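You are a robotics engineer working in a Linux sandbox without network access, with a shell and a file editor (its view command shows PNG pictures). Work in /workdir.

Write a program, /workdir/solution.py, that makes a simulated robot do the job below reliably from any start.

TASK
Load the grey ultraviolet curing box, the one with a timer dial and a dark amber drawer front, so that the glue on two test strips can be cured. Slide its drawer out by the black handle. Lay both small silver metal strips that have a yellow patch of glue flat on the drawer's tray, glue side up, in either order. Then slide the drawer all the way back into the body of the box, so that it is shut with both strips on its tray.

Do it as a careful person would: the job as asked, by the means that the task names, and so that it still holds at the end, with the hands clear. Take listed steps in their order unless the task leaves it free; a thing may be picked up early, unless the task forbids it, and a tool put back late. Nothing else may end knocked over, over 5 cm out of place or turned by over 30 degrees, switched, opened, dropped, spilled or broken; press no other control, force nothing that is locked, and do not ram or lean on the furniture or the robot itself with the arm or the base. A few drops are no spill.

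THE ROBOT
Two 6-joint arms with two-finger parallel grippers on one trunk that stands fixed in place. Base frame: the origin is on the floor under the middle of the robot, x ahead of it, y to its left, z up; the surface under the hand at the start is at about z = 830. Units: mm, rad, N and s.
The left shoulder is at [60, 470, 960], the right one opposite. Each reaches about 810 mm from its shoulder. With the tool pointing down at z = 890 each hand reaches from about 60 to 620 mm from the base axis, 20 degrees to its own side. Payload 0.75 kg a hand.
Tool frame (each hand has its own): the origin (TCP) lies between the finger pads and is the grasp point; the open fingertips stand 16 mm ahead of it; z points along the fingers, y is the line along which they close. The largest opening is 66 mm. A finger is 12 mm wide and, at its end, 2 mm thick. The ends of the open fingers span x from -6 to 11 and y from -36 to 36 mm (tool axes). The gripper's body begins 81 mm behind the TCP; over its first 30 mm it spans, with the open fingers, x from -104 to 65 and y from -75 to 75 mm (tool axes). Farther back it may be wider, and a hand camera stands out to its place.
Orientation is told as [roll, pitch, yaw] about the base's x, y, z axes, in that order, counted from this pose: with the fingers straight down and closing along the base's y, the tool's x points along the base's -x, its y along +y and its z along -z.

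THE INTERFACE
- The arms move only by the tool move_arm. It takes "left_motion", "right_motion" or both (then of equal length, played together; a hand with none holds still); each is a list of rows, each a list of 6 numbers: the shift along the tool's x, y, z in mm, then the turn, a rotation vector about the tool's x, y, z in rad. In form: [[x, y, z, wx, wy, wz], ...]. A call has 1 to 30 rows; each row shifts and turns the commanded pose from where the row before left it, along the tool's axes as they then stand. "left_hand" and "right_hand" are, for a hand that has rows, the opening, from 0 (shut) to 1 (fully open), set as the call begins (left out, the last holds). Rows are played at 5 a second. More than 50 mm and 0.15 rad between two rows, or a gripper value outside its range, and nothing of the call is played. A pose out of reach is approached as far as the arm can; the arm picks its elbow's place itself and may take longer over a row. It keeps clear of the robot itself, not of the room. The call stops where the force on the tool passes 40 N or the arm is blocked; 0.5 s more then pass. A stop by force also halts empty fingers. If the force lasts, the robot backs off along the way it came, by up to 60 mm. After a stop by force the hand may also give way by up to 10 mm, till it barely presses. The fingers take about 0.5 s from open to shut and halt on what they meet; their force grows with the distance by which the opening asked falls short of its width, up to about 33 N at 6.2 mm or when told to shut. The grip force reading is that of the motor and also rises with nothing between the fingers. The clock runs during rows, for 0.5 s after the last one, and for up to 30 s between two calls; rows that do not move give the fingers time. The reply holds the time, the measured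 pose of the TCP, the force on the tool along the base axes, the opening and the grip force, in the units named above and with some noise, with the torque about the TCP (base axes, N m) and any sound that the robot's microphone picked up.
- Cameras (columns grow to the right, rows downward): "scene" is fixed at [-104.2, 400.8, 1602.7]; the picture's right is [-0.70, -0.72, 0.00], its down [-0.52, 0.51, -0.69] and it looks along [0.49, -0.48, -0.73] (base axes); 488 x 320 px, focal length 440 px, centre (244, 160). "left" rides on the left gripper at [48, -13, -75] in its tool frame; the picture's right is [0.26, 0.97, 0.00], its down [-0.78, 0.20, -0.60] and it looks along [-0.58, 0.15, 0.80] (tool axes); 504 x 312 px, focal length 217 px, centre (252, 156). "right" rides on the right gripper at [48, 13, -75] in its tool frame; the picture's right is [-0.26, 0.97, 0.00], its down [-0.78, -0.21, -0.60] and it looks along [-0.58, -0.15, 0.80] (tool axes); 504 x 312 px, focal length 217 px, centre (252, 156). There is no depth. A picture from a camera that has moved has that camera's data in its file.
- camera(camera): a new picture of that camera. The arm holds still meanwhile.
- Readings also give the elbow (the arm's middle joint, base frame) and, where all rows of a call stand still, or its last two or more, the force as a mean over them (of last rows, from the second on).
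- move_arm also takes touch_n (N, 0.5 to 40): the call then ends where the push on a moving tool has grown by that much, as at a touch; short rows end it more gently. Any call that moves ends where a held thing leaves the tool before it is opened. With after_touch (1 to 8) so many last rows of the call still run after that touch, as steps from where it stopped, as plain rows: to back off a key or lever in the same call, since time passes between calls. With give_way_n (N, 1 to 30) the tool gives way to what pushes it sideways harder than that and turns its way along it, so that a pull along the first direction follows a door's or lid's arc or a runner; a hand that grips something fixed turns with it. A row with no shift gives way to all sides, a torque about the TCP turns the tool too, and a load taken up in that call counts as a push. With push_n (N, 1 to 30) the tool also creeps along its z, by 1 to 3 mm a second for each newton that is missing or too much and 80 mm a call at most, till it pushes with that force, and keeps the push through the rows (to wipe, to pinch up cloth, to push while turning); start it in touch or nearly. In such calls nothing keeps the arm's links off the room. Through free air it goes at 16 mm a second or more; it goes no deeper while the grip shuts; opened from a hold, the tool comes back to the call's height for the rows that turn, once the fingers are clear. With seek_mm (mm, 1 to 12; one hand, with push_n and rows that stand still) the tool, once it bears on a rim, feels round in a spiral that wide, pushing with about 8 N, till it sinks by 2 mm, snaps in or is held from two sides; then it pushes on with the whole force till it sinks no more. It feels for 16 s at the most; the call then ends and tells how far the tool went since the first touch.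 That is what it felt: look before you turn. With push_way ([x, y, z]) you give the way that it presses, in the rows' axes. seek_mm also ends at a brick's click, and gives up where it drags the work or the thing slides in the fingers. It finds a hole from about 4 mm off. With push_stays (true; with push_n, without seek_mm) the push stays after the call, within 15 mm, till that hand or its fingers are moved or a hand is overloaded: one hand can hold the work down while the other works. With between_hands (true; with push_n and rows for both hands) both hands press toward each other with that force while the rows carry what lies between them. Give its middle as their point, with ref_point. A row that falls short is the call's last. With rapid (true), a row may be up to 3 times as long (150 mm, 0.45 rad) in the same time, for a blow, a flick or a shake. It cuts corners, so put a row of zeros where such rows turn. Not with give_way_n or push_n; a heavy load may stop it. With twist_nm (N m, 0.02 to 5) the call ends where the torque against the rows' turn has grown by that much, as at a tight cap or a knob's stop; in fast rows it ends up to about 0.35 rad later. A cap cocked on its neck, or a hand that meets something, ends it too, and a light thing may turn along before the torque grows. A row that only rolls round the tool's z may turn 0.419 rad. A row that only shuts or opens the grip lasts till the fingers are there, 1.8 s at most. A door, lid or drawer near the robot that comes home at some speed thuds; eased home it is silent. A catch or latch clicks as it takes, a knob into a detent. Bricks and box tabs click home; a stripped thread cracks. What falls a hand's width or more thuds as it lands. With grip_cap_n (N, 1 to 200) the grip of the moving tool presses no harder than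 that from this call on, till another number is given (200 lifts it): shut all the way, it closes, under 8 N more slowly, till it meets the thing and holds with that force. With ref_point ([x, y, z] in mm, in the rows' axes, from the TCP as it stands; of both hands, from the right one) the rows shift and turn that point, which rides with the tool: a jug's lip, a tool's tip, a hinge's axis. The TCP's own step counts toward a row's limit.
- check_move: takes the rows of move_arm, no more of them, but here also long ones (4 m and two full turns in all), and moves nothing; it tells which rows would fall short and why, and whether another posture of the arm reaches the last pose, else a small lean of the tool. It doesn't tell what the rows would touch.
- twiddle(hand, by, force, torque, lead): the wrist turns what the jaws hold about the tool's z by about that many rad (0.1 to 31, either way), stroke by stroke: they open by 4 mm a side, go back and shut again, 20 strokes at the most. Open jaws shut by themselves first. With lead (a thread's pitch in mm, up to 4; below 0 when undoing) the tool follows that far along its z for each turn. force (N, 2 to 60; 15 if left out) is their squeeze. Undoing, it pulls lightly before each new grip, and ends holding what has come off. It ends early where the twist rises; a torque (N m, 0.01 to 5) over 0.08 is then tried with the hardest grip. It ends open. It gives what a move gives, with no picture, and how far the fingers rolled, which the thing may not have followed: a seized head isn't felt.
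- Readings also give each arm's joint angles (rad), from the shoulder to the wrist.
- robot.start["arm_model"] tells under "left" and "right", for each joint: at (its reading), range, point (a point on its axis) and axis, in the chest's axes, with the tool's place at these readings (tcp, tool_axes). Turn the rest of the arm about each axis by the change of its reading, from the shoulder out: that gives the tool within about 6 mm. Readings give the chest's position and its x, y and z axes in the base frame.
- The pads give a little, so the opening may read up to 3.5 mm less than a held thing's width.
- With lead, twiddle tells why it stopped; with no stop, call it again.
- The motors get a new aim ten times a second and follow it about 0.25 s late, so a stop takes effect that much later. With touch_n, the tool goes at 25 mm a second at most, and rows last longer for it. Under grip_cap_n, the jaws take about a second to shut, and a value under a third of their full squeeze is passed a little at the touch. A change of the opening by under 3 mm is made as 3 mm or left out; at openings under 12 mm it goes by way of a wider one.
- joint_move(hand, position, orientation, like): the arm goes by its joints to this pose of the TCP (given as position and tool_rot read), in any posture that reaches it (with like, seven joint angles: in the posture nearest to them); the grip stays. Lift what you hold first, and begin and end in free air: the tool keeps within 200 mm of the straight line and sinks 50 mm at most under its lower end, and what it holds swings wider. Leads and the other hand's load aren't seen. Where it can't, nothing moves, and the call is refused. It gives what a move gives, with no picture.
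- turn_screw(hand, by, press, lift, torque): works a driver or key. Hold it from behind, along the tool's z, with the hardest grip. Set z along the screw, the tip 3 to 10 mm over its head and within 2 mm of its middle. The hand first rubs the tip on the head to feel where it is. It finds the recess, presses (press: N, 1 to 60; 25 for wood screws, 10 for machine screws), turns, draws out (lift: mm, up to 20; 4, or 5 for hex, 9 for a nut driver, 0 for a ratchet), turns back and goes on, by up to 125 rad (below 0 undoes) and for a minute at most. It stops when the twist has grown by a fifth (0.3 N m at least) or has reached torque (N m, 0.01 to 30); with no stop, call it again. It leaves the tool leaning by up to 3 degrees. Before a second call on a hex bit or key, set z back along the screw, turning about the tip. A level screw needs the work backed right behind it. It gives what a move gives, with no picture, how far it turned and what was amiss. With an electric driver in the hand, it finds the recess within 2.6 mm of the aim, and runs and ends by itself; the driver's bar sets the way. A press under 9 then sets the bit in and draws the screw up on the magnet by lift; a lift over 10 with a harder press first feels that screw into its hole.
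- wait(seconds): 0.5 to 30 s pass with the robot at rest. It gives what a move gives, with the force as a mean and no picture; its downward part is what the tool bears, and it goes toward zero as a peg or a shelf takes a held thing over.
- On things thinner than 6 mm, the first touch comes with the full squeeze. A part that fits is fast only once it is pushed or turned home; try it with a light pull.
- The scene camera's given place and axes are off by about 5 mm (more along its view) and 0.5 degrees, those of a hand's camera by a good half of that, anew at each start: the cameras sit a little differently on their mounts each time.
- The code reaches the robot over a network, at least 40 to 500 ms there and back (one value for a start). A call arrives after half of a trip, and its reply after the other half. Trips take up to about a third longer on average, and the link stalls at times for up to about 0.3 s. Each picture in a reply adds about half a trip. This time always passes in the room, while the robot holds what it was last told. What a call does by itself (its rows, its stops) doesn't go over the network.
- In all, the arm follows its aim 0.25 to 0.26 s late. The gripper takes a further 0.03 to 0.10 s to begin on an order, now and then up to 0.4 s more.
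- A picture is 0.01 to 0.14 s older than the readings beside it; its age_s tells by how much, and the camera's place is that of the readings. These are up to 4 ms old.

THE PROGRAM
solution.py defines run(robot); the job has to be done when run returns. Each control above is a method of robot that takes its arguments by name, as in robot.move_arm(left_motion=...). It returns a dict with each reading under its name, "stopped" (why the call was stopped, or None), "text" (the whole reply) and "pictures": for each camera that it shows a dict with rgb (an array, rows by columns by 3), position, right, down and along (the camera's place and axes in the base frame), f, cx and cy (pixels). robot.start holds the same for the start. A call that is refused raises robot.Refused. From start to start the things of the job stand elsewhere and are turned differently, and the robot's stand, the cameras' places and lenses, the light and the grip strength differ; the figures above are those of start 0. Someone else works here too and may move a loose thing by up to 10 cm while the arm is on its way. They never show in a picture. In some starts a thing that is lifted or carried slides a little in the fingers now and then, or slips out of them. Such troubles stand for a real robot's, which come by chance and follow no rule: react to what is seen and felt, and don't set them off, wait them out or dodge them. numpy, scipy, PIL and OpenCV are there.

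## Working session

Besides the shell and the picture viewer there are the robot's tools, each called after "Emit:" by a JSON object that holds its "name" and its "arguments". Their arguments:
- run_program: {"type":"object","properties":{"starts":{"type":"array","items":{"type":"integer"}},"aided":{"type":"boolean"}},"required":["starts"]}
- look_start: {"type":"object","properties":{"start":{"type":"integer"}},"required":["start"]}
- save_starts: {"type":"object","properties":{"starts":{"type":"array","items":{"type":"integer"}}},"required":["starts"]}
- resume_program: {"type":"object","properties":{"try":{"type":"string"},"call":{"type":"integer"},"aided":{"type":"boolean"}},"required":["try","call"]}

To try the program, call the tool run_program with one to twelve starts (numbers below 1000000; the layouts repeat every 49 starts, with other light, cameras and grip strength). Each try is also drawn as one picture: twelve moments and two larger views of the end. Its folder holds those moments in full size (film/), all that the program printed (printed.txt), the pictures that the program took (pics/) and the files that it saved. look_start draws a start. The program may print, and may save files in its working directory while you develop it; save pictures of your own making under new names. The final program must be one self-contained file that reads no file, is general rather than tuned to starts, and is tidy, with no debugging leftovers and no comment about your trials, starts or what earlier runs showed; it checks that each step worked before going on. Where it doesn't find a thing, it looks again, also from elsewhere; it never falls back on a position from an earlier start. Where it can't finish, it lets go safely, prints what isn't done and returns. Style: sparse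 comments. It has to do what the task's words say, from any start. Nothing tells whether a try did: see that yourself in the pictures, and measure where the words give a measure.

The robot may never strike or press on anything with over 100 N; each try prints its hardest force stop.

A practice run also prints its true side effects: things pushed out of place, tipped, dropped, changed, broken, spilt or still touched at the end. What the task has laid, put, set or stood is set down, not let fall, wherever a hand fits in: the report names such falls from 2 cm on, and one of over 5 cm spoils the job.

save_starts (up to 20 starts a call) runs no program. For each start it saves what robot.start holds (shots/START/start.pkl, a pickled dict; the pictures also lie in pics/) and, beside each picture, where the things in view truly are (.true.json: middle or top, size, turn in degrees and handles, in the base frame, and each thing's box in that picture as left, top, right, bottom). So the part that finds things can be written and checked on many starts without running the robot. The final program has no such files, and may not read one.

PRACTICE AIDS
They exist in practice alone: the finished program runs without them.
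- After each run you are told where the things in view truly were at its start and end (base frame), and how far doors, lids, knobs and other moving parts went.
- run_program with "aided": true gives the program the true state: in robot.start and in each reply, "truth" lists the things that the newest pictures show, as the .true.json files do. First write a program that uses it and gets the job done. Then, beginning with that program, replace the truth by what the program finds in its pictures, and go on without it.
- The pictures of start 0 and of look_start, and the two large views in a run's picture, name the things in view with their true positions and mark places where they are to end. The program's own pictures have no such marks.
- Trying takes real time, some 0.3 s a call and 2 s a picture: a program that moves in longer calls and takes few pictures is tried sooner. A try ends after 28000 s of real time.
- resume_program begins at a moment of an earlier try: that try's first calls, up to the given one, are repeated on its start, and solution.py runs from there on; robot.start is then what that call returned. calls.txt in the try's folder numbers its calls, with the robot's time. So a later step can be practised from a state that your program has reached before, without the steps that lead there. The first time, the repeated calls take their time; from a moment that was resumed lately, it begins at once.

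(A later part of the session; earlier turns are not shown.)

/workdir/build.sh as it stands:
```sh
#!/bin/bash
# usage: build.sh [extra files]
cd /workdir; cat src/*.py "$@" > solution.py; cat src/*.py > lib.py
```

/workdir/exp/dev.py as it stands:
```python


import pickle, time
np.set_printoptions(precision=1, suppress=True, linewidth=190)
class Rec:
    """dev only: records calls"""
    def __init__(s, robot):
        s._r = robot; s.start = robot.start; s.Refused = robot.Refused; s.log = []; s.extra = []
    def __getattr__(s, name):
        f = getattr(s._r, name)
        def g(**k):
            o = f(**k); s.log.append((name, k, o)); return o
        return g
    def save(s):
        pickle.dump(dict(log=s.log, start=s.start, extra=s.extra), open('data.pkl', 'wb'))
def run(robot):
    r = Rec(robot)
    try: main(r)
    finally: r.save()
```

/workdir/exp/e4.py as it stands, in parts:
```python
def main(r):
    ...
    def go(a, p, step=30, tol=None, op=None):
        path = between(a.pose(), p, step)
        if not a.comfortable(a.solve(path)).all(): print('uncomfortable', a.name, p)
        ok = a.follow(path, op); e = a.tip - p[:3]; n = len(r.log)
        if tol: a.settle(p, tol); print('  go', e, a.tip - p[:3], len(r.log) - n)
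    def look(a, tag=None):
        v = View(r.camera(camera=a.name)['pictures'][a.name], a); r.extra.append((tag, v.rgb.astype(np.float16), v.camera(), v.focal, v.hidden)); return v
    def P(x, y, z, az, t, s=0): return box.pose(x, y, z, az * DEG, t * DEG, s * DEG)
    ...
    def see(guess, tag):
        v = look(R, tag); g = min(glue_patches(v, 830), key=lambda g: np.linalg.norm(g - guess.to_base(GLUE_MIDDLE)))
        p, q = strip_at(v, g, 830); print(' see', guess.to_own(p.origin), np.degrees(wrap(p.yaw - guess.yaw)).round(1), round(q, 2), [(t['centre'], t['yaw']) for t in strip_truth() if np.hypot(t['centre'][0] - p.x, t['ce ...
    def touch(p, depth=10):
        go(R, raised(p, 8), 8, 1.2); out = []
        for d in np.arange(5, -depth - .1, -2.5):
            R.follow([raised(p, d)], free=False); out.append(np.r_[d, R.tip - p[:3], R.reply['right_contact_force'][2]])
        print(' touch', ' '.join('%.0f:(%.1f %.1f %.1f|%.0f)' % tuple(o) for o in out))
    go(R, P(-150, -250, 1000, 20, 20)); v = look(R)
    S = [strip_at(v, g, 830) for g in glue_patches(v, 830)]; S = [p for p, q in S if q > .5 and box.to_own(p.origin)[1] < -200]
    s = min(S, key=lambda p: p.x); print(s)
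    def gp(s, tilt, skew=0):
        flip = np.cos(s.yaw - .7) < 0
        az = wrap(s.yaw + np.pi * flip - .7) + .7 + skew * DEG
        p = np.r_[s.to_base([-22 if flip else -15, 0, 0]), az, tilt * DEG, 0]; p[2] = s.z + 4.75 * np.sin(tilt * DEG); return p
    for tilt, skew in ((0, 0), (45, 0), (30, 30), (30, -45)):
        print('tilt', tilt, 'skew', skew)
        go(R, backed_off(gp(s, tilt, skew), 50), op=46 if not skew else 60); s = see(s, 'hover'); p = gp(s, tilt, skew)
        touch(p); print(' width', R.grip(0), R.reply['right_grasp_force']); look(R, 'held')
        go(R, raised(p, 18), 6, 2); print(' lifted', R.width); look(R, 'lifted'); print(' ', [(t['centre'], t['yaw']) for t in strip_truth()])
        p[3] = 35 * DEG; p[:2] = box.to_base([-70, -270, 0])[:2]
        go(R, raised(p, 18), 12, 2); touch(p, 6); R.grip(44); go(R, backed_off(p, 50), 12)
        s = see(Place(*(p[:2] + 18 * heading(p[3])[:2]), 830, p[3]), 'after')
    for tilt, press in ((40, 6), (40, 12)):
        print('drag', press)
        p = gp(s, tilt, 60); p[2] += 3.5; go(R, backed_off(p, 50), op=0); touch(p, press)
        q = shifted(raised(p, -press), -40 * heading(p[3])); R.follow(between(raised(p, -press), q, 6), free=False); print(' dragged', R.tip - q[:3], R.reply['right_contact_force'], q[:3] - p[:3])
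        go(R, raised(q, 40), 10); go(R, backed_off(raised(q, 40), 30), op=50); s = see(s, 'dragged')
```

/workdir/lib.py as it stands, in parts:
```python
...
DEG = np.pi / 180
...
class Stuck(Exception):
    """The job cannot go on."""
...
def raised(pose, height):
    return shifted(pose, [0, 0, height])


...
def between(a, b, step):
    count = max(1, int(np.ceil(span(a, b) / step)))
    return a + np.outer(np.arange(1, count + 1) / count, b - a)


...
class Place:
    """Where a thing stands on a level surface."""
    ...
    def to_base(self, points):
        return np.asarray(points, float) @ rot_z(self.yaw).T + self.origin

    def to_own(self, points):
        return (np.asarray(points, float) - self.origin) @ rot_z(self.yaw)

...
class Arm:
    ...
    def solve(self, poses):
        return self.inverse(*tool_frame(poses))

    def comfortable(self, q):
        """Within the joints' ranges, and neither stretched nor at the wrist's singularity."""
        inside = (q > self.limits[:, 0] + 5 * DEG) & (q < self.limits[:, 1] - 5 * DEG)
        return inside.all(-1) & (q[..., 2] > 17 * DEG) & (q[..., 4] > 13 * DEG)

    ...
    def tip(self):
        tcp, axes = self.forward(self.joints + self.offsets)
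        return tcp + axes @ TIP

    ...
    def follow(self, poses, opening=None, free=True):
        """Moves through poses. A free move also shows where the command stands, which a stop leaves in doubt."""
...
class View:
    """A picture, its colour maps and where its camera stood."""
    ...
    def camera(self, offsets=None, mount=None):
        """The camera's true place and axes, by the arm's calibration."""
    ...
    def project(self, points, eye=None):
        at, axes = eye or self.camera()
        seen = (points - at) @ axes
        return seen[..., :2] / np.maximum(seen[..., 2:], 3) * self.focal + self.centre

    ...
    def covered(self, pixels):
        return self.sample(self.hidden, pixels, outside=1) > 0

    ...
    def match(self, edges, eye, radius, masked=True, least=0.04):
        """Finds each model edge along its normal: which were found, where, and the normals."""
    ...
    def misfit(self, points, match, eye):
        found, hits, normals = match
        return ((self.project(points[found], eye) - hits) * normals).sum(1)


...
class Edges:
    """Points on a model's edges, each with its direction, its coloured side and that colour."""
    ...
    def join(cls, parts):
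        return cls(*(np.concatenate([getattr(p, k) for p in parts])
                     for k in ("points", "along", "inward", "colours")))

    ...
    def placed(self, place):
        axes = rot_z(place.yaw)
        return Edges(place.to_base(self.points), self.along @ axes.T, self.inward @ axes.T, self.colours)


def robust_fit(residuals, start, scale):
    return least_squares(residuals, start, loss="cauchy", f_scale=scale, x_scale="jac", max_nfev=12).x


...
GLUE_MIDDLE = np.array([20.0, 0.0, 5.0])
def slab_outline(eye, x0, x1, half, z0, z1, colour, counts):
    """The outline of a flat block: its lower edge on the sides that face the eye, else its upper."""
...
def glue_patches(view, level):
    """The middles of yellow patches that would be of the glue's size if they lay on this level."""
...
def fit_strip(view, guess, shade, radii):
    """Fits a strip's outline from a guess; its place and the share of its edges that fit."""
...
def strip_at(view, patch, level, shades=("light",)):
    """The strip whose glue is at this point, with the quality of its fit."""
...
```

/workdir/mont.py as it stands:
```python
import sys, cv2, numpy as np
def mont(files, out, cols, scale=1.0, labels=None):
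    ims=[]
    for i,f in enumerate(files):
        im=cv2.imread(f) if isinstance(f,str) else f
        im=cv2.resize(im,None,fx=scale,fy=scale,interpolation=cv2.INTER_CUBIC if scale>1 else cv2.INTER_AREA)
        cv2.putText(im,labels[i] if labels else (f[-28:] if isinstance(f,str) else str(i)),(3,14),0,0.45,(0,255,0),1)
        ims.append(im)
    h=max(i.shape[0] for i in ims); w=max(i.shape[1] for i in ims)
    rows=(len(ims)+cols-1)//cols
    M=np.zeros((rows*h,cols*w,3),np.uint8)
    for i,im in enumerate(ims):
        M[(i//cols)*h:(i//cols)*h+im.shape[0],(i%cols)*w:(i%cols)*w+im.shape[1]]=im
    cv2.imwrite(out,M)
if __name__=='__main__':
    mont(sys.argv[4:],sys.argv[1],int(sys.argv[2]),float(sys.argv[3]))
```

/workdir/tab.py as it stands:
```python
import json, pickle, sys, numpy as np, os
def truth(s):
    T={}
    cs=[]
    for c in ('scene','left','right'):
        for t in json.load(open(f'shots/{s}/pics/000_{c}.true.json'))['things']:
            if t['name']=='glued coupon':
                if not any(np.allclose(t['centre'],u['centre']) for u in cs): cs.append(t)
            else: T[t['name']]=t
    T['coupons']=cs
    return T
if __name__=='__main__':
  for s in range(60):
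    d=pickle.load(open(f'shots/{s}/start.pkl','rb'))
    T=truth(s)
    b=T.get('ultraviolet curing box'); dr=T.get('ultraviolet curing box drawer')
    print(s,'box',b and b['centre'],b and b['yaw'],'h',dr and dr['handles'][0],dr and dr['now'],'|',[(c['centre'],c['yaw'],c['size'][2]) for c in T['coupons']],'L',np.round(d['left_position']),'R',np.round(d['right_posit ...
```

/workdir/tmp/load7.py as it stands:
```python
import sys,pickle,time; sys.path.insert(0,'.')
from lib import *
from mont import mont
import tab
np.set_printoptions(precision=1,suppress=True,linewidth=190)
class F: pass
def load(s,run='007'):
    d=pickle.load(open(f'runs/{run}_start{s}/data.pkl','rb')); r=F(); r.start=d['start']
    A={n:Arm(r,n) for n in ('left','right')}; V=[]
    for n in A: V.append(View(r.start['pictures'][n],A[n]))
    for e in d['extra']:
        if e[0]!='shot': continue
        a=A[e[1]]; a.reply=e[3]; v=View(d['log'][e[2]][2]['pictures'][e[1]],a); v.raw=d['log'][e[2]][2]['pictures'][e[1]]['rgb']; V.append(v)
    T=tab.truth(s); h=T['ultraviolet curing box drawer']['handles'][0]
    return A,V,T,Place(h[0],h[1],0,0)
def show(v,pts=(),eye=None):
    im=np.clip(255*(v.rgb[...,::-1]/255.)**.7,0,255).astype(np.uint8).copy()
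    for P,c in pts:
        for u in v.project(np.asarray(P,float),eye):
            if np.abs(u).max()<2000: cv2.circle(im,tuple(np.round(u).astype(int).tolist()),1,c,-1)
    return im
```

```bash
cd /workdir && python - <<'E'
import tab,numpy as np,pickle
for s in range(49):
    T=tab.truth(s); h=T['ultraviolet curing box drawer']['handles'][0]; d=pickle.load(open(f'shots/{s}/start.pkl','rb'))
    print(s,int(h[0]),int(h[1]),[(int(c['centre'][0]-h[0]),int(c['centre'][1]-h[1]),int(c['yaw'])) for c in T['coupons']],int(d['arm_model']['right']['point'][1][1]),end=' | ' if s%2==0 else '\n')
E
python - <<'E'
s=open('/workdir/exp/e4.py').read()
a=s.index("    go(R, P(-150, -250, 1000, 20, 20))"); b=s.index("    def gp(")
s=s[:a]+"    c = min([t for t in r.start['truth'] if t['name'] == 'glued coupon'], key=lambda t: t['centre'][0]); s = Place(*box.to_base(tb.to_own([*c['centre'][:2], 830])), c['yaw'] * DEG)\n    go(R, P(-150, -250, 1000, 20, 20))\n"+s[b:]
s=s.replace("[-70, -270, 0]","[-110, -290, 0]")
open('/workdir/exp/e4.py','w').write(s)
E
./build.sh exp/dev.py exp/e4.py
```

```text
0 460 150 [(-157, -151, -169), (-47, -24, 101)] -470 | 1 460 200 [(-174, -113, 66), (-124, -238, -81)] -470
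2 510 100 [(-173, -183, -59), (4, -332, 99)] -470 | 3 460 100 [(147, -224, 132), (237, -251, 90)] -470
4 560 200 [(-27, -291, 54), (76, -324, 53)] -470 | 5 560 100 [(11, -238, 58), (-128, -282, 110)] -470
6 560 200 [(-30, -284, 12), (102, -320, -155)] -470 | 7 460 150 [(-60, -311, -130), (-10, -219, 42)] -470
8 460 100 [(-101, -354, 113), (32, -327, -76)] -470 | 9 510 150 [(27, -261, 75), (55, -359, 23)] -470
10 510 150 [(-132, -161, 160), (-113, -298, -111)] -470 | 11 560 150 [(3, -292, 153), (-66, -181, -90)] -470
12 510 150 [(-16, -231, -45), (-28, -332, 123)] -470 | 13 410 150 [(-125, -220, -114), (187, -239, 68)] -470
14 510 150 [(-169, -101, -56), (-69, -190, -176)] -470 | 15 510 200 [(-148, -254, 122), (-25, -310, 75)] -470
16 510 150 [(-176, -215, 176), (23, -303, -162)] -470 | 17 560 150 [(-160, -307, -84), (-54, -158, 30)] -470
18 460 150 [(-149, -286, -40), (-34, -357, 9)] -470 | 19 510 150 [(-136, -196, 27), (-48, -280, -63)] -470
20 510 100 [(-183, -311, 103), (-98, -113, 155)] -470 | 21 460 100 [(-37, -168, 3), (22, -343, -125)] -470
22 560 150 [(-128, -182, -75), (-112, -297, 76)] -470 | 23 560 100 [(-127, -347, -67), (-56, -133, -100)] -470
24 510 100 [(23, -299, 16), (191, -210, -40)] -470 | 25 510 150 [(-43, -226, 130), (-112, -334, 178)] -470
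26 510 200 [(-91, -201, 27), (124, -212, 45)] -470 | 27 560 150 [(5, -197, 166), (156, -253, -38)] -470
28 510 150 [(84, -355, 20), (154, -232, 17)] -470 | 29 460 150 [(6, -275, -132), (-121, -310, -65)] -470
30 460 150 [(-14, -163, 145), (13, -296, -169)] -470 | 31 460 150 [(-128, -383, -87), (-67, -185, -90)] -470
32 510 150 [(-74, -337, 116), (24, -290, -79)] -470 | 33 510 150 [(-24, -328, 75), (123, -319, -80)] -470
34 560 150 [(-99, -131, 148), (1, -208, -98)] -470 | 35 460 200 [(-124, -136, 95), (-1, -331, 147)] -470
36 510 200 [(-71, -324, -158), (-12, -195, 46)] -470 | 37 510 100 [(-148, -204, -178), (95, -292, -173)] -470
38 560 150 [(-125, -125, -86), (-68, -256, -80)] -470 | 39 460 150 [(-21, -204, 142), (219, -211, 175)] -470
40 510 100 [(-156, -352, -58), (-16, -194, 77)] -470 | 41 510 200 [(55, -232, 88), (-133, -211, 123)] -470
42 560 0 [(-25, -204, 128), (114, -245, -76)] -470 | 43 560 100 [(-64, -327, -32), (123, -354, 148)] -470
44 560 200 [(-103, -199, -151), (-118, -278, 26)] -470 | 45 460 100 [(-109, -351, 100), (-57, -147, 136)] -470
46 460 150 [(-165, -368, 102), (45, -336, 79)] -470 | 47 460 200 [(-57, -353, 154), (-91, -176, -79)] -470
48 410 150 [(-31, -261, 39), (265, -253, -42)] -470 | 
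```

Emit:
{"name": "run_program", "arguments": {"starts": [5], "aided": true}}

```text
start 5: the program crashed; ended at 172 s after 98 calls; force stops 0; side effects: none; picture: runs/010_start5/film.png
truly, at the start (base frame, mm): ultraviolet curing box drawer middle [687.0, 100.0, 867.0], slid to 0.0 (shut 0.0, open 200.0); glued coupon middle [571.0, -138.0, 834.0], turned 58.0 degrees; glued coupon middle [432.0, -182.0, 835.0], turned 110.0 degrees; ultraviolet curing box timer dial middle [590.0, 0.0, 1002.0], turned to 0.0 degrees (shut 0.0, open 160.0); ultraviolet curing box start button middle [597.0, 150.0, 978.0], slid to -0.0 (shut 0.0, open 3.0); ultraviolet curing box power button middle [597.0, 215.0, 978.0], slid to -0.0 (shut 0.0, open 3.0); moisture analyser power button middle [565.0, -350.0, 903.0], slid to -0.0 (shut 0.0, open 3.0)
truly, at the end (base frame, mm): ultraviolet curing box drawer middle [687.0, 100.0, 867.0], slid to 0.0 (shut 0.0, open 200.0); glued coupon middle [571.0, -138.0, 834.0], turned 58.0 degrees; glued coupon middle [453.0, -165.0, 835.0], turned 17.0 degrees; sheet mould middle [577.0, 460.0, 841.0], turned -90.0 degrees; mould top plate middle [646.0, 460.0, 853.0], turned -90.0 degrees; sheet mould middle [577.0, 660.0, 841.0], turned -90.0 degrees; mould top plate middle [646.0, 660.0, 853.0], turned -90.0 degrees; ultraviolet curing box power button middle [597.0, 215.0, 978.0], slid to -0.0 (shut 0.0, open 3.0)
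truly, parts that move: ultraviolet curing box drawer slides from 0 (shut) to 200 (open) mm: 0 at the start, 0 to 0 on the way, 0 at the end; ultraviolet curing box timer dial turns from 0 (shut) to 160 (open) degrees: 0 at the start, 0 to 0 on the way, 0 at the end; ultraviolet curing box start button slides from 0 (shut) to 3 (open) mm: -0 at the start, -0 to -0 on the way, -0 at the end; ultraviolet curing box power button slides from 0 (shut) to 3 (open) mm: -0 at the start, -0 to -0 on the way, -0 at the end; moisture analyser power button slides from 0 (shut) to 3 (open) mm: -0 at the start, -0 to -0 on the way, -0 at the end; sixth compounding bench drawer slides from 0 (shut) to 360 (open) mm: 0 at the start, 0 to 0 on the way, 0 at the end; moisture analyser lid turns from 0 (shut) to 85 (open) degrees: -0 at the start, -0 to -0 on the way, -0 at the end
see [ 0.8 -0.5  3.4] -0.9 0.67 [([432.0, -182.0, 835.0], 110.0)]
  go [ 0.1  2.4 -2.2] [ 0.5 -0.4  0.5] 3
 touch 5:(0.2 3.4 8.3|6) 2:(-1.5 3.9 2.1|5) 0:(-1.4 2.8 -0.2|8) -2:(-1.0 3.0 -0.3|13) -5:(-0.7 3.3 -0.3|16) -8:(-0.3 3.5 -0.3|20) -10:(-0.5 3.4 0.3|24)
 width 24.0 32.8
  go [-1.  -1.2 -0.1] [-1.  -1.2 -0.1] 0
 lifted 24.0
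  [([571.0, -138.0, 834.0], 58.0), ([432.0, -185.0, 854.0], 111.0)]
  go [ 1.7 -1.   0.2] [ 1.7 -1.   0.2] 0
  go [-1.6  1.3 -0.5] [-0.4 -1.3  0.2] 5
 touch 5:(-0.6 2.0 5.8|4) 2:(-2.2 2.2 1.8|2) 0:(-2.4 2.1 0.8|6) -2:(-2.6 1.9 -0.1|9) -5:(-2.3 2.2 -0.1|13)
 see [-4.4  3.1  2.2] -0.1 0.41 [([460.0, -181.0, 835.0], 35.0)]
tilt 45 skew 0
uncomfortable right [ 416.  -211.6  870.9    0.6    0.8    0. ]
 see [ 4.  -3.3 -0.9] -0.7 0.65 [([460.0, -181.0, 835.0], 35.0)]
uncomfortable right [ 450.  -191.7  842.7    0.6    0.8    0. ]
  go [-5.9  3.  -1.5] [-300.5 -130.9   64.4] 5
 touch 5:(-300.3 -130.6 72.8|2) 2:(-306.6 -144.8 71.3|-8) 0:(-308.4 -147.0 72.6|-8) -2:(-308.5 -149.1 73.1|-8) -5:(-310.7 -151.4 74.4|-7) -8:(-312.0 -153.2 74.6|-8) -10:(-313.2 -156.0 75.2|-6)
 width 0.0 25.1
uncomfortable right [ 450.  -191.7  852.7    0.6    0.8    0. ]
  go [-279.6  -76.5  -15.8] [-80.9  18.8 207.6] 5
 lifted 0.0
  [([571.0, -138.0, 834.0], 58.0), ([453.0, -165.0, 835.0], 17.0)]
uncomfortable right [ 447.9 -193.2  852.7    0.6    0.8    0. ]
  go [-116.8 -103.7  134.8] [-320.3  -28.2  424.4] 5
uncomfortable right [ 447.9 -193.2  842.7    0.6    0.8    0. ]
  go [ 94.6 -89.9 670. ] [  -2.5 -251.9  802.6] 5
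 touch 5:(-222.4 -313.2 726.3|-16) 2:(-222.8 -313.0 726.1|-18) 0:(-222.8 -311.7 726.2|10) -2:(-222.1 -310.4 726.2|12) -5:(-219.2 -308.7 725.9|17)
uncomfortable right [ 418.9 -213.5  870.     0.6    0.8    0. ]
Traceback (most recent call last):
  File "solution.py", line 675, in run
    try: main(r)
         ~~~~^^^
  File "solution.py", line 721, in main
    s = see(Place(*(p[:2] + 18 * heading(p[3])[:2]), 830, p[3]), 'after')
  File "solution.py", line 701, in see
    v = look(R, tag); g = min(glue_patches(v, 830), key=lambda g: np.linalg.norm(g - guess.to_base(GLUE_MIDDLE)))
                          ~~~^^^^^^^^^^^^^^^^^^^^^^^^^^^^^^^^^^^^^^^^^^^^^^^^^^^^^^^^^^^^^^^^^^^^^^^^^^^^^^^^^^^^
ValueError: min() iterable argument is empty
```

```bash
cd /workdir && python - <<'E'
s=open('/workdir/exp/e4.py').read()
s=s.replace("print('uncomfortable', a.name, p)","raise Stuck(f'uncomfortable {p} {np.degrees(a.solve(path))}')")
s=s.replace("p[3] = 35 * DEG; p[:2] = box.to_base([-110, -290, 0])[:2]","p[3] = 55 * DEG; p[:2] = box.to_base([-60, -200, 0])[:2]")
s=s.replace("((0, 0), (45, 0), (30, 30), (30, -45))","((10, 0), (48, 0), (30, 30), (30, -45), (30, 55))")
open('/workdir/exp/e4.py','w').write(s)
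E
./build.sh exp/dev.py exp/e4.py
```

```text
(no output)
```

Emit:
{"name": "run_program", "arguments": {"starts": [15], "aided": true}}

```text
start 15: the program crashed; ended at 28 s after 13 calls; force stops 0; side effects: none; picture: runs/011_start15/film.png
truly, at the start (base frame, mm): ultraviolet curing box drawer middle [637.0, 200.0, 867.0], slid to 0.0 (shut 0.0, open 200.0); glued coupon middle [362.0, -54.0, 834.0], turned 122.0 degrees; glued coupon middle [485.0, -110.0, 835.0], turned 75.0 degrees; ultraviolet curing box start button middle [547.0, 250.0, 978.0], slid to -0.0 (shut 0.0, open 3.0); ultraviolet curing box power button middle [547.0, 315.0, 978.0], slid to -0.0 (shut 0.0, open 3.0); moisture analyser power button middle [515.0, -250.0, 903.0], slid to -0.0 (shut 0.0, open 3.0); ultraviolet curing box middle [700.0, 200.0, 945.0], turned -90.0 degrees; moisture analyser lid middle [648.0, -300.0, 964.0], turned to -0.0 degrees (shut 0.0, open 85.0); sixth compounding bench drawer middle [482.0, 145.0, 659.0], slid to 0.0 (shut 0.0, open 360.0); sheet mould middle [527.0, 560.0, 841.0], turned -90.0 degrees
truly, at the end (base frame, mm): ultraviolet curing box drawer middle [637.0, 200.0, 867.0], slid to 0.0 (shut 0.0, open 200.0); glued coupon middle [362.0, -54.0, 834.0], turned 122.0 degrees; glued coupon middle [485.0, -110.0, 835.0], turned 75.0 degrees; ultraviolet curing box timer dial middle [540.0, 100.0, 1002.0], turned to 0.0 degrees (shut 0.0, open 160.0); ultraviolet curing box power button middle [547.0, 315.0, 978.0], slid to -0.0 (shut 0.0, open 3.0); sixth compounding bench drawer middle [482.0, 145.0, 659.0], slid to 0.0 (shut 0.0, open 360.0); sheet mould middle [527.0, 560.0, 841.0], turned -90.0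 degrees; moisture analyser lid middle [648.0, -300.0, 964.0], turned to -0.0 degrees (shut 0.0, open 85.0); ultraviolet curing box start button middle [547.0, 250.0, 978.0], slid to -0.0 (shut 0.0, open 3.0); mould top plate middle [596.0, 560.0, 853.0], turned -90.0 degrees; moisture analyser middle [650.0, -300.0, 905.0], turned -90.0 degrees; ultraviolet curing box middle [700.0, 200.0, 945.0], turned -90.0 degrees
truly, parts that move: ultraviolet curing box drawer slides from 0 (shut) to 200 (open) mm: 0 at the start, 0 to 0 on the way, 0 at the end; ultraviolet curing box start button slides from 0 (shut) to 3 (open) mm: -0 at the start, -0 to -0 on the way, -0 at the end; ultraviolet curing box power button slides from 0 (shut) to 3 (open) mm: -0 at the start, -0 to -0 on the way, -0 at the end; moisture analyser power button slides from 0 (shut) to 3 (open) mm: -0 at the start, -0 to -0 on the way, -0 at the end; moisture analyser lid turns from 0 (shut) to 85 (open) degrees: -0 at the start, -0 to -0 on the way, -0 at the end; sixth compounding bench drawer slides from 0 (shut) to 360 (open) mm: 0 at the start, 0 to 0 on the way, 0 at the end; ultraviolet curing box timer dial turns from 0 (shut) to 160 (open) degrees: 0 at the start, 0 to 0 on the way, 0 at the end
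False True True tilt 10 skew 0
Traceback (most recent call last):
  File "solution.py", line 675, in run
    try: main(r)
         ~~~~^^^
  File "solution.py", line 716, in main
    go(R, backed_off(gp(s, tilt, skew), 50), op=46 if not skew else 60); s = see(s, 'hover'); p = gp(s, tilt, skew)
                                                                             ~~~^^^^^^^^^^^^
  File "solution.py", line 701, in see
    v = look(R, tag); g = min(glue_patches(v, 830), key=lambda g: np.linalg.norm(g - guess.to_base(GLUE_MIDDLE)))
                          ~~~^^^^^^^^^^^^^^^^^^^^^^^^^^^^^^^^^^^^^^^^^^^^^^^^^^^^^^^^^^^^^^^^^^^^^^^^^^^^^^^^^^^^
ValueError: min() iterable argument is empty
```

```bash
cd /workdir && ls runs/011_start15/pics runs/010_start5/pics | grep png; python mont.py tmp/m.png 3 1 $(ls runs/011_start15/pics/*.png | tail -4) $(ls runs/010_start5/pics/*.png | tail -n +8 | head -5)
```

```text
000_left.png
000_right.png
000_scene.png
003_left.png
007_right.png
010_right.png
012_right.png
016_right.png
032_right.png
034_right.png
053_right.png
055_right.png
074_right.png
086_right.png
121_right.png
000_left.png
000_right.png
000_scene.png
004_left.png
008_right.png
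010_right.png
013_right.png
017_right.png
```

View /workdir/tmp/m.png

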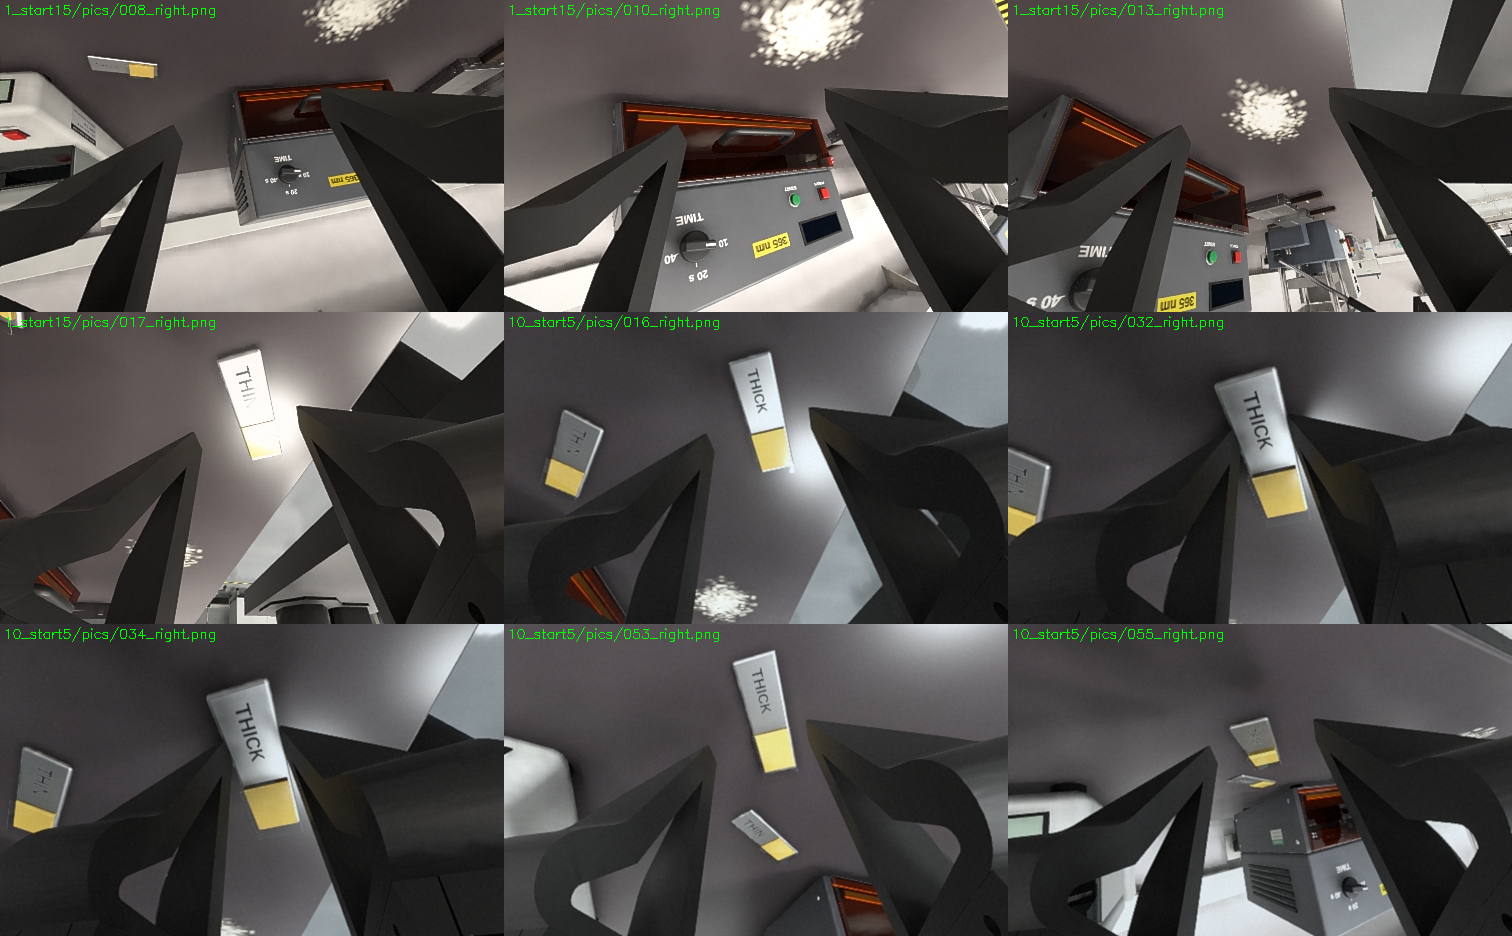

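```bash
cd /workdir && python - <<'E'
s=open('/workdir/exp/e4.py').read()
s=s.replace("""v = look(R, tag); g = min(glue_patches(v, 830), key=lambda g: np.linalg.norm(g - guess.to_base(GLUE_MIDDLE)))
""","""v = look(R, tag); g = min(glue_patches(v, 830) + [np.zeros(3)], key=lambda g: np.linalg.norm(g - guess.to_base(GLUE_MIDDLE)))
        if np.linalg.norm(g - guess.origin) > 70: print(' unseen'); return guess
""")
open('/workdir/exp/e4.py','w').write(s)
E
./build.sh exp/dev.py exp/e4.py
```

```text
(no output)
```

Emit:
{"name": "run_program", "arguments": {"starts": [15], "aided": true}}

```text
start 15: the program crashed; ended at 74 s after 43 calls; force stops 1, the hardest at 40 N; side effects: none; picture: runs/012_start15/film.png
truly, at the start (base frame, mm): ultraviolet curing box drawer middle [637.0, 200.0, 867.0], slid to 0.0 (shut 0.0, open 200.0); glued coupon middle [362.0, -54.0, 834.0], turned 122.0 degrees; glued coupon middle [485.0, -110.0, 835.0], turned 75.0 degrees; ultraviolet curing box start button middle [547.0, 250.0, 978.0], slid to -0.0 (shut 0.0, open 3.0); ultraviolet curing box power button middle [547.0, 315.0, 978.0], slid to -0.0 (shut 0.0, open 3.0); moisture analyser power button middle [515.0, -250.0, 903.0], slid to -0.0 (shut 0.0, open 3.0); ultraviolet curing box middle [700.0, 200.0, 945.0], turned -90.0 degrees; moisture analyser lid middle [648.0, -300.0, 964.0], turned to -0.0 degrees (shut 0.0, open 85.0); sixth compounding bench drawer middle [482.0, 145.0, 659.0], slid to 0.0 (shut 0.0, open 360.0); sheet mould middle [527.0, 560.0, 841.0], turned -90.0 degrees
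truly, at the end (base frame, mm): ultraviolet curing box drawer middle [637.0, 200.0, 867.0], slid to 0.0 (shut 0.0, open 200.0); glued coupon middle [360.0, -53.0, 834.0], turned 121.0 degrees; glued coupon middle [485.0, -110.0, 835.0], turned 75.0 degrees; ultraviolet curing box timer dial middle [540.0, 100.0, 1002.0], turned to 0.0 degrees (shut 0.0, open 160.0); sixth compounding bench drawer middle [482.0, 145.0, 659.0], slid to 0.0 (shut 0.0, open 360.0); ultraviolet curing box start button middle [547.0, 250.0, 978.0], slid to -0.0 (shut 0.0, open 3.0); ultraviolet curing box power button middle [547.0, 315.0, 978.0], slid to -0.0 (shut 0.0, open 3.0); ultraviolet curing box middle [700.0, 200.0, 945.0], turned -90.0 degrees; moisture analyser lid middle [648.0, -300.0, 964.0], turned to -0.0 degrees (shut 0.0, open 85.0); moisture analyser middle [650.0, -300.0, 905.0], turned -90.0 degrees
truly, parts that move: ultraviolet curing box drawer slides from 0 (shut) to 200 (open) mm: 0 at the start, 0 to 0 on the way, 0 at the end; ultraviolet curing box start button slides from 0 (shut) to 3 (open) mm: -0 at the start, -0 to -0 on the way, -0 at the end; ultraviolet curing box power button slides from 0 (shut) to 3 (open) mm: -0 at the start, -0 to -0 on the way, -0 at the end; moisture analyser power button slides from 0 (shut) to 3 (open) mm: -0 at the start, -0 to -0 on the way, -0 at the end; moisture analyser lid turns from 0 (shut) to 85 (open) degrees: -0 at the start, -0 to -0 on the way, -0 at the end; sixth compounding bench drawer slides from 0 (shut) to 360 (open) mm: 0 at the start, 0 to 0 on the way, 0 at the end; ultraviolet curing box timer dial turns from 0 (shut) to 160 (open) degrees: 0 at the start, 0 to 0 on the way, 0 at the end
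False True True tilt 10 skew 0
 unseen
  go [-0.3  1.8 -0. ] [ 0.3 -0.4 -1.3] 5
 touch 5:(-0.5 2.0 6.6|-3) 2:(-1.2 2.8 4.4|0) 0:(-1.2 2.5 1.8|6) -2:(-1.2 2.5 1.8|13) -5:(-0.9 2.8 1.8|16) -8:(-0.4 3.4 2.5|20) -10:(0.1 2.6 2.0|22)
 width 40.0 0.0
  go [0.9 0.6 1.8] [ 0.2 -0.   1.3] 1
 lifted 40.0
  [([360.0, -53.0, 834.0], 121.0), ([485.0, -110.0, 835.0], 75.0)]
  go [-1.3 -0.3 -1.6] [-0.8 -0.5  0.2] 1
  go [-2.   0.1  2.8] [0.2 0.9 0.7] 1
 touch 5:(-0.0 -1.8 1.6|7) 2:(-0.5 -1.1 1.7|11) 0:(-0.3 -0.7 2.6|14) -2:(0.0 -1.1 2.0|16) -5:(-0.0 -1.1 2.0|18)
 unseen
tilt 48 skew 0
Traceback (most recent call last):
  File "solution.py", line 675, in run
    try: main(r)
         ~~~~^^^
  File "solution.py", line 717, in main
    go(R, backed_off(gp(s, tilt, skew), 50), op=46 if not skew else 60); s = see(s, 'hover'); p = gp(s, tilt, skew)
    ~~^^^^^^^^^^^^^^^^^^^^^^^^^^^^^^^^^^^^^^^^^^^^^^^^^^^^^^^^^^^^^^^^^
  File "solution.py", line 686, in go
    if not a.comfortable(a.solve(path)).all(): raise Stuck(f'uncomfortable {p} {np.degrees(a.solve(path))}')
                                               ^^^^^^^^^^^^^^^^^^^^^^^^^^^^^^^^^^^^^^^^^^^^^^^^^^^^^^^^^^^^^
<run_path>.Stuck: uncomfortable [425.5 -20.8 867.    1.    0.8   0. ] [[ 50.7  52.6  48.9   1.6  61.   -5.1]
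 [ 50.4  46.4  62.6   2.8  45.9  -6.3]
 [ 50.   42.1  73.6   5.2  31.7  -8.7]
 [ 49.7  39.3  83.   11.4  17.8 -15. ]
 [ 49.3  37.8  90.9  50.9   5.4 -54.5]]
```

```bash
cd /workdir && python - <<'E'
s=open('/workdir/exp/e4.py').read()
a=s.index("    def touch("); b=s.index("    c = min([t")
s=s[:a]+'''    def touch(p, extra=0):
        go(R, raised(p, 14), 8, 1.5); out = []
        R.follow(between(raised(p, 14), raised(p, 5), 3), free=False); z = R.tip[2]; lag = z - p[2] - 5
        for d in np.arange(3, -12, -2.):
            R.follow([raised(p, d)], free=False); out.append(np.r_[d, R.tip - p[:3], R.reply['right_contact_force'][2]])
            if z - R.tip[2] < 1 and R.tip[2] - p[2] - d - lag > 2.5 + extra: break
            z = R.tip[2]; lag = min(lag, z - p[2] - d)
        print(' touch', ' '.join('%.0f:(%.1f %.1f %.1f|%.0f)' % tuple(o) for o in out)); return raised(p, d)
'''+s[b:]
s=s.replace("p[3] = 55 * DEG; p[:2] = box.to_base([-60, -200, 0])[:2]","p[3] = 30 * DEG; p[:2] = box.to_base([-90, -190, 0])[:2]").replace("touch(p, 6); R.grip","touch(p); R.grip")
s=s.replace("((10, 0), (48, 0), (30, 30), (30, -45), (30, 55))","((10, 0), (48, 0), (25, 30), (25, -45), (25, 55))")
s=s.replace("((40, 6), (40, 12))","((28, 0), (28, 4))").replace("touch(p, press)\n","p = touch(p, press); press = 0\n")
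open('/workdir/exp/e4.py','w').write(s)
E
./build.sh exp/dev.py exp/e4.py
```

```text
(no output)
```

Emit:
{"name": "run_program", "arguments": {"starts": [15], "aided": true}}

```text
start 15: the program ran to its end; ended at 255 s after 158 calls; force stops 0; side effects: none; picture: runs/013_start15/film.png
truly, at the start (base frame, mm): ultraviolet curing box drawer middle [637.0, 200.0, 867.0], slid to 0.0 (shut 0.0, open 200.0); glued coupon middle [362.0, -54.0, 834.0], turned 122.0 degrees; glued coupon middle [485.0, -110.0, 835.0], turned 75.0 degrees; ultraviolet curing box start button middle [547.0, 250.0, 978.0], slid to -0.0 (shut 0.0, open 3.0); ultraviolet curing box power button middle [547.0, 315.0, 978.0], slid to -0.0 (shut 0.0, open 3.0); moisture analyser power button middle [515.0, -250.0, 903.0], slid to -0.0 (shut 0.0, open 3.0); ultraviolet curing box middle [700.0, 200.0, 945.0], turned -90.0 degrees; moisture analyser lid middle [648.0, -300.0, 964.0], turned to -0.0 degrees (shut 0.0, open 85.0); sixth compounding bench drawer middle [482.0, 145.0, 659.0], slid to 0.0 (shut 0.0, open 360.0); sheet mould middle [527.0, 560.0, 841.0], turned -90.0 degrees
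truly, at the end (base frame, mm): ultraviolet curing box drawer middle [637.0, 200.0, 867.0], slid to 0.0 (shut 0.0, open 200.0); glued coupon middle [419.0, -40.0, 834.0], turned 34.0 degrees; glued coupon middle [485.0, -110.0, 835.0], turned 75.0 degrees; ultraviolet curing box timer dial middle [540.0, 100.0, 1002.0], turned to 0.0 degrees (shut 0.0, open 160.0); ultraviolet curing box power button middle [547.0, 315.0, 978.0], slid to -0.0 (shut 0.0, open 3.0); sixth compounding bench drawer middle [482.0, 145.0, 659.0], slid to 0.0 (shut 0.0, open 360.0); moisture analyser lid middle [648.0, -300.0, 964.0], turned to -0.0 degrees (shut 0.0, open 85.0); ultraviolet curing box start button middle [547.0, 250.0, 978.0], slid to -0.0 (shut 0.0, open 3.0); sheet mould middle [527.0, 560.0, 841.0], turned -90.0 degrees; moisture analyser middle [650.0, -300.0, 905.0], turned -90.0 degrees; mould top plate middle [596.0, 560.0, 853.0], turned -90.0 degrees; ultraviolet curing box middle [700.0, 200.0, 945.0], turned -90.0 degrees; sheet mould middle [527.0, 760.0, 841.0], turned -90.0 degrees; mould top plate middle [596.0, 760.0, 853.0], turned -90.0 degrees
truly, parts that move: ultraviolet curing box drawer slides from 0 (shut) to 200 (open) mm: 0 at the start, 0 to 0 on the way, 0 at the end; ultraviolet curing box start button slides from 0 (shut) to 3 (open) mm: -0 at the start, -0 to -0 on the way, -0 at the end; ultraviolet curing box power button slides from 0 (shut) to 3 (open) mm: -0 at the start, -0 to -0 on the way, -0 at the end; moisture analyser power button slides from 0 (shut) to 3 (open) mm: -0 at the start, -0 to -0 on the way, -0 at the end; moisture analyser lid turns from 0 (shut) to 85 (open) degrees: -0 at the start, -0 to -0 on the way, -0 at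 the end; sixth compounding bench drawer slides from 0 (shut) to 360 (open) mm: 0 at the start, 0 to 0 on the way, 0 at the end; ultraviolet curing box timer dial turns from 0 (shut) to 160 (open) degrees: 0 at the start, 0 to 0 on the way, 0 at the end; moisture analyser start button slides from 0 (shut) to 3 (open) mm: -0 at the start, -0 to -0 on the way, -0 at the end
1.8 -0.5] -0.6 0.65 [([429.0, 18.0, 834.0], 30.0)]
tilt 48 skew 0
 see [5.7 0.6 3.1] 0.2 0.61 [([429.0, 18.0, 834.0], 30.0)]
  go [-0.2  1.8  0.6] [ 0.7 -1.1 -0.3] 3
 touch 3:(-0.0 0.2 2.8|4) 1:(0.1 0.5 1.1|5) -1:(-0.3 1.5 1.9|8)
 width 23.9 32.8
  go [0.5 0.2 0.4] [0.5 0.2 0.4] 0
 lifted 23.9
  [([431.0, 19.0, 853.0], 28.0), ([485.0, -110.0, 835.0], 75.0)]
  go [-0.6  1.3  0.4] [-0.6  1.3  0.4] 0
  go [ 0.7  0.4 -0.1] [ 0.7  0.4 -0.1] 0
 touch 3:(0.1 1.5 2.8|4) 1:(0.1 1.6 1.8|5) -1:(-0.0 1.5 1.7|7)
 see [-3.2  0.6  3. ] -1.0 0.61 [([427.0, 15.0, 834.0], 29.0)]
tilt 25 skew 30
 see [-3.   1.5 -5.2] -0.3 0.63 [([427.0, 15.0, 834.0], 29.0)]
  go [ 0.6  1.2 -0.7] [-1.7 -0.8 -1.1] 5
 touch 3:(0.4 0.1 3.7|10) 1:(0.7 0.4 3.8|10)
 width 23.9 32.6
  go [0.3 0.8 1. ] [0.3 0.8 1. ] 0
 lifted 23.9
  [([420.0, 15.0, 850.0], 59.0), ([485.0, -110.0, 835.0], 75.0)]
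  go [ 0.6 -0.  -0.1] [ 0.6 -0.  -0.1] 0
  go [ 0.2  0.5 -1.1] [ 0.2  0.5 -1.1] 0
 touch 3:(-0.1 1.9 4.7|8) 1:(0.6 2.5 5.1|10)
 see [-8.6  0.6 -0.9] 0.5 0.76 [([424.0, 14.0, 834.0], 31.0)]
tilt 25 skew -45
 see [-2.  -1.9  2.2] -0.0 0.68 [([424.0, 14.0, 834.0], 31.0)]
  go [-0.8  1.8 -2. ] [0.9 0.8 0.2] 3
 touch 3:(0.5 0.4 1.7|9) 1:(0.9 0.2 1.9|10)
 width 23.9 33.0
  go [-1.1  1.8  0.5] [-0.2  1.6 -1.4] 5
 lifted 23.9
  [([431.0, 2.0, 848.0], -13.0), ([485.0, -110.0, 835.0], 75.0)]
  go [ 0.   1.1 -1.1] [ 0.   1.1 -1.1] 0
  go [-0.   0.8  1.6] [ 1.  -0.4 -0.9] 1
 touch 3:(0.2 0.7 1.0|7) 1:(0.5 0.5 1.1|8)
 see [ 4.4 -0.8 -1.2] 0.8 0.41 [([436.0, 19.0, 834.0], 31.0)]
tilt 25 skew 55
 see [-2.1  4.8 -1.1] 0.5 0.7 [([436.0, 19.0, 834.0], 31.0)]
  go [ 0.9  1.  -0.8] [-0.3  1.1  0.9] 2
 touch 3:(1.3 1.1 7.8|9) 1:(2.3 2.2 8.3|10)
 width 24.2 33.3
  go [ 0.6 -0.7  1.2] [ 0.6 -0.7  1.2] 0
 lifted 24.2
  [([424.0, 9.0, 848.0], 87.0), ([485.0, -110.0, 835.0], 75.0)]
  go [ 1.2 -0.1 -0.2] [ 1.2 -0.1 -0.2] 0
  go [-0.4  0.6 -1.8] [ 0.2 -0.4 -0.7] 1
 touch 3:(1.1 0.5 6.3|8) 1:(1.7 1.2 6.6|10)
 see [-19.   -0.4  -0.6] 1.1 0.78 [([416.0, 8.0, 834.0], 31.0)]
drag 0
  go [ 1.4 -0.3 -1. ] [-0.5  0.6 -0.4] 1
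 touch 3:(1.1 -0.2 2.7|6) 1:(1.6 0.2 2.9|8)
 dragged [0.6 0.6 0.1] [14.2, 15.4, -4.3] [  0.8 -40.    0. ]
 see [-6.4 -3.5 -3.2] 2.0 0.93 [([416.0, -3.0, 834.0], 34.0)]
drag 4
  go [ 1.5  0.7 -1.7] [-0.4 -1.2 -0.4] 3
 touch 3:(1.7 1.5 6.3|9) 1:(1.5 1.8 6.0|11) -1:(1.7 2.2 6.2|10) -3:(2.5 3.1 6.4|13)
 dragged [1.8 6.6 9.7] [10.9, 14.7, -2.2] [  2.2 -39.9   0. ]
 see [-19.  -34.2   1.1] 1.5 0.98 [([419.0, -40.0, 834.0], 34.0)]
```

```bash
cd /workdir
cat > tmp/b11.py <<'E'
from load7 import *
def mkview(e):
    tag,rgb,eye,f,hid=e
    v=View(dict(f=f,cx=252,cy=156,position=eye[0],right=eye[1][:,0],down=eye[1][:,1],along=eye[1][:,2],rgb=np.zeros((312,504,3),np.uint8)))
    rgb=rgb.astype(np.float32); v.rgb=rgb; r,g,b=np.moveaxis(rgb,-1,0); t=r+g+b+40
    v.maps={'dark':-.3*np.log(t),'light':.3*np.log(t),'yellow':1.5*(np.minimum(r,g)-b)/t}; v.hidden=hid; return v
def model(eye,d):
    T,x0,x1,h,z0,z1=d
    return Edges.join([slab_outline(eye,-40,40,12.5,0,T,'light',(14,4,14,6)),slab_outline(eye,x0,x1,h,z0,z1,'yellow',(6,5,6,5))])
if __name__=='__main__':
  ims=[]
  for run,n,kind in (('013_start15',99,'thin'),('010_start5',5,'thick')):
    E=[e for e in pickle.load(open(f'runs/{run}/data.pkl','rb'))['extra'] if e[0] in('hover','after','dragged')][:n if kind=='thin' else 3]
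    S=[]
    for e in E:
        v=mkview(e); P=sorted(glue_patches(v,830),key=lambda g:np.linalg.norm(g-v.read_at))
        if P and np.linalg.norm(P[0]-v.read_at)<200: S.append((v,strip_at(v,P[0],830)[0]))
    out=pickle.load(open('tmp/cal.pkl','rb'))
    for s in out:
        A,V,T,tb,box=out[s]
        for c in T['coupons']:
            if (c['size'][2]>9)!=(kind=='thick'): continue
            p=Place(*box.to_base(tb.to_own([*c['centre'][:2],830])),np.radians(c['yaw'])+box.yaw)
            for v in V:
                if np.linalg.norm(p.origin-v.camera()[0])<340 and not v.covered(v.project(p.to_base([(45,15,0),(45,-15,0),(-45,15,0),(-45,-15,0)]))).any(): S.append((v,fit_strip(v,p,'light',(6,3))[0]))
    d0=np.array([3.5,5,35,11,3.5,6 if kind=='thin' else 8]); x=np.r_[d0,np.ravel([[p.x,p.y,p.z,p.yaw] for v,p in S])]
    for rad in (5,3,3,2):
        eyes=[v.camera() for v,_ in S]; own=[Place(*p).to_own(e[0]) for p,e in zip(x[6:].reshape(-1,4),eyes)]
        M=[v.match(model(o,x[:6]).placed(Place(*p)),e,rad,least=.025) for (v,_),p,e,o in zip(S,x[6:].reshape(-1,4),eyes,own)]
        def res(x): return np.concatenate([v.misfit(Place(*p).to_base(model(o,x[:6]).points),m,e) for (v,_),p,e,o,m in zip(S,x[6:].reshape(-1,4),eyes,own,M)]+[(x[:6]-d0)/5,(x[8::4]-831)/10])
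        x=robust_fit(res,x,rad/4)
    print(kind,len(S),x[:6].round(2).tolist(),np.median(abs(res(x))),x[8::4])
    for (v,_),p,o in list(zip(S,x[6:].reshape(-1,4),own))[:(9 if kind=='thin' else 6)]:
        p=Place(*p); m=v.project(p.origin).round(); im=cv2.resize(cv2.getRectSubPix(show(v),(151,151),tuple(m)),None,fx=2,fy=2,interpolation=cv2.INTER_CUBIC)
        for q in v.project(p.to_base(model(o,x[:6]).points)): cv2.circle(im,tuple(np.round((q-m+75.5)*2-.5).astype(int).tolist()),1,(255,0,255),-1)
        ims.append(im)
  mont(ims,'tmp/m.png',5,1)
E
python tmp/b11.py
```

```text
thin 21 [1.61, 4.89, 35.6, 11.57, 2.72, 5.22] 0.1918879275137449 [830.9 834.5 834.7 829.9 830.9 832.2 831.5 829.4 831.  831.7 831.9 830.9 831.2 830.  831.  830.4 830.3 833.1 832.8 832.7 827. ]
thick 7 [1.64, 5.05, 35.78, 11.53, 2.76, 7.37] 0.22118495026873272 [830.6 833.4 832.  832.3 828.  829.3 831.2]
```

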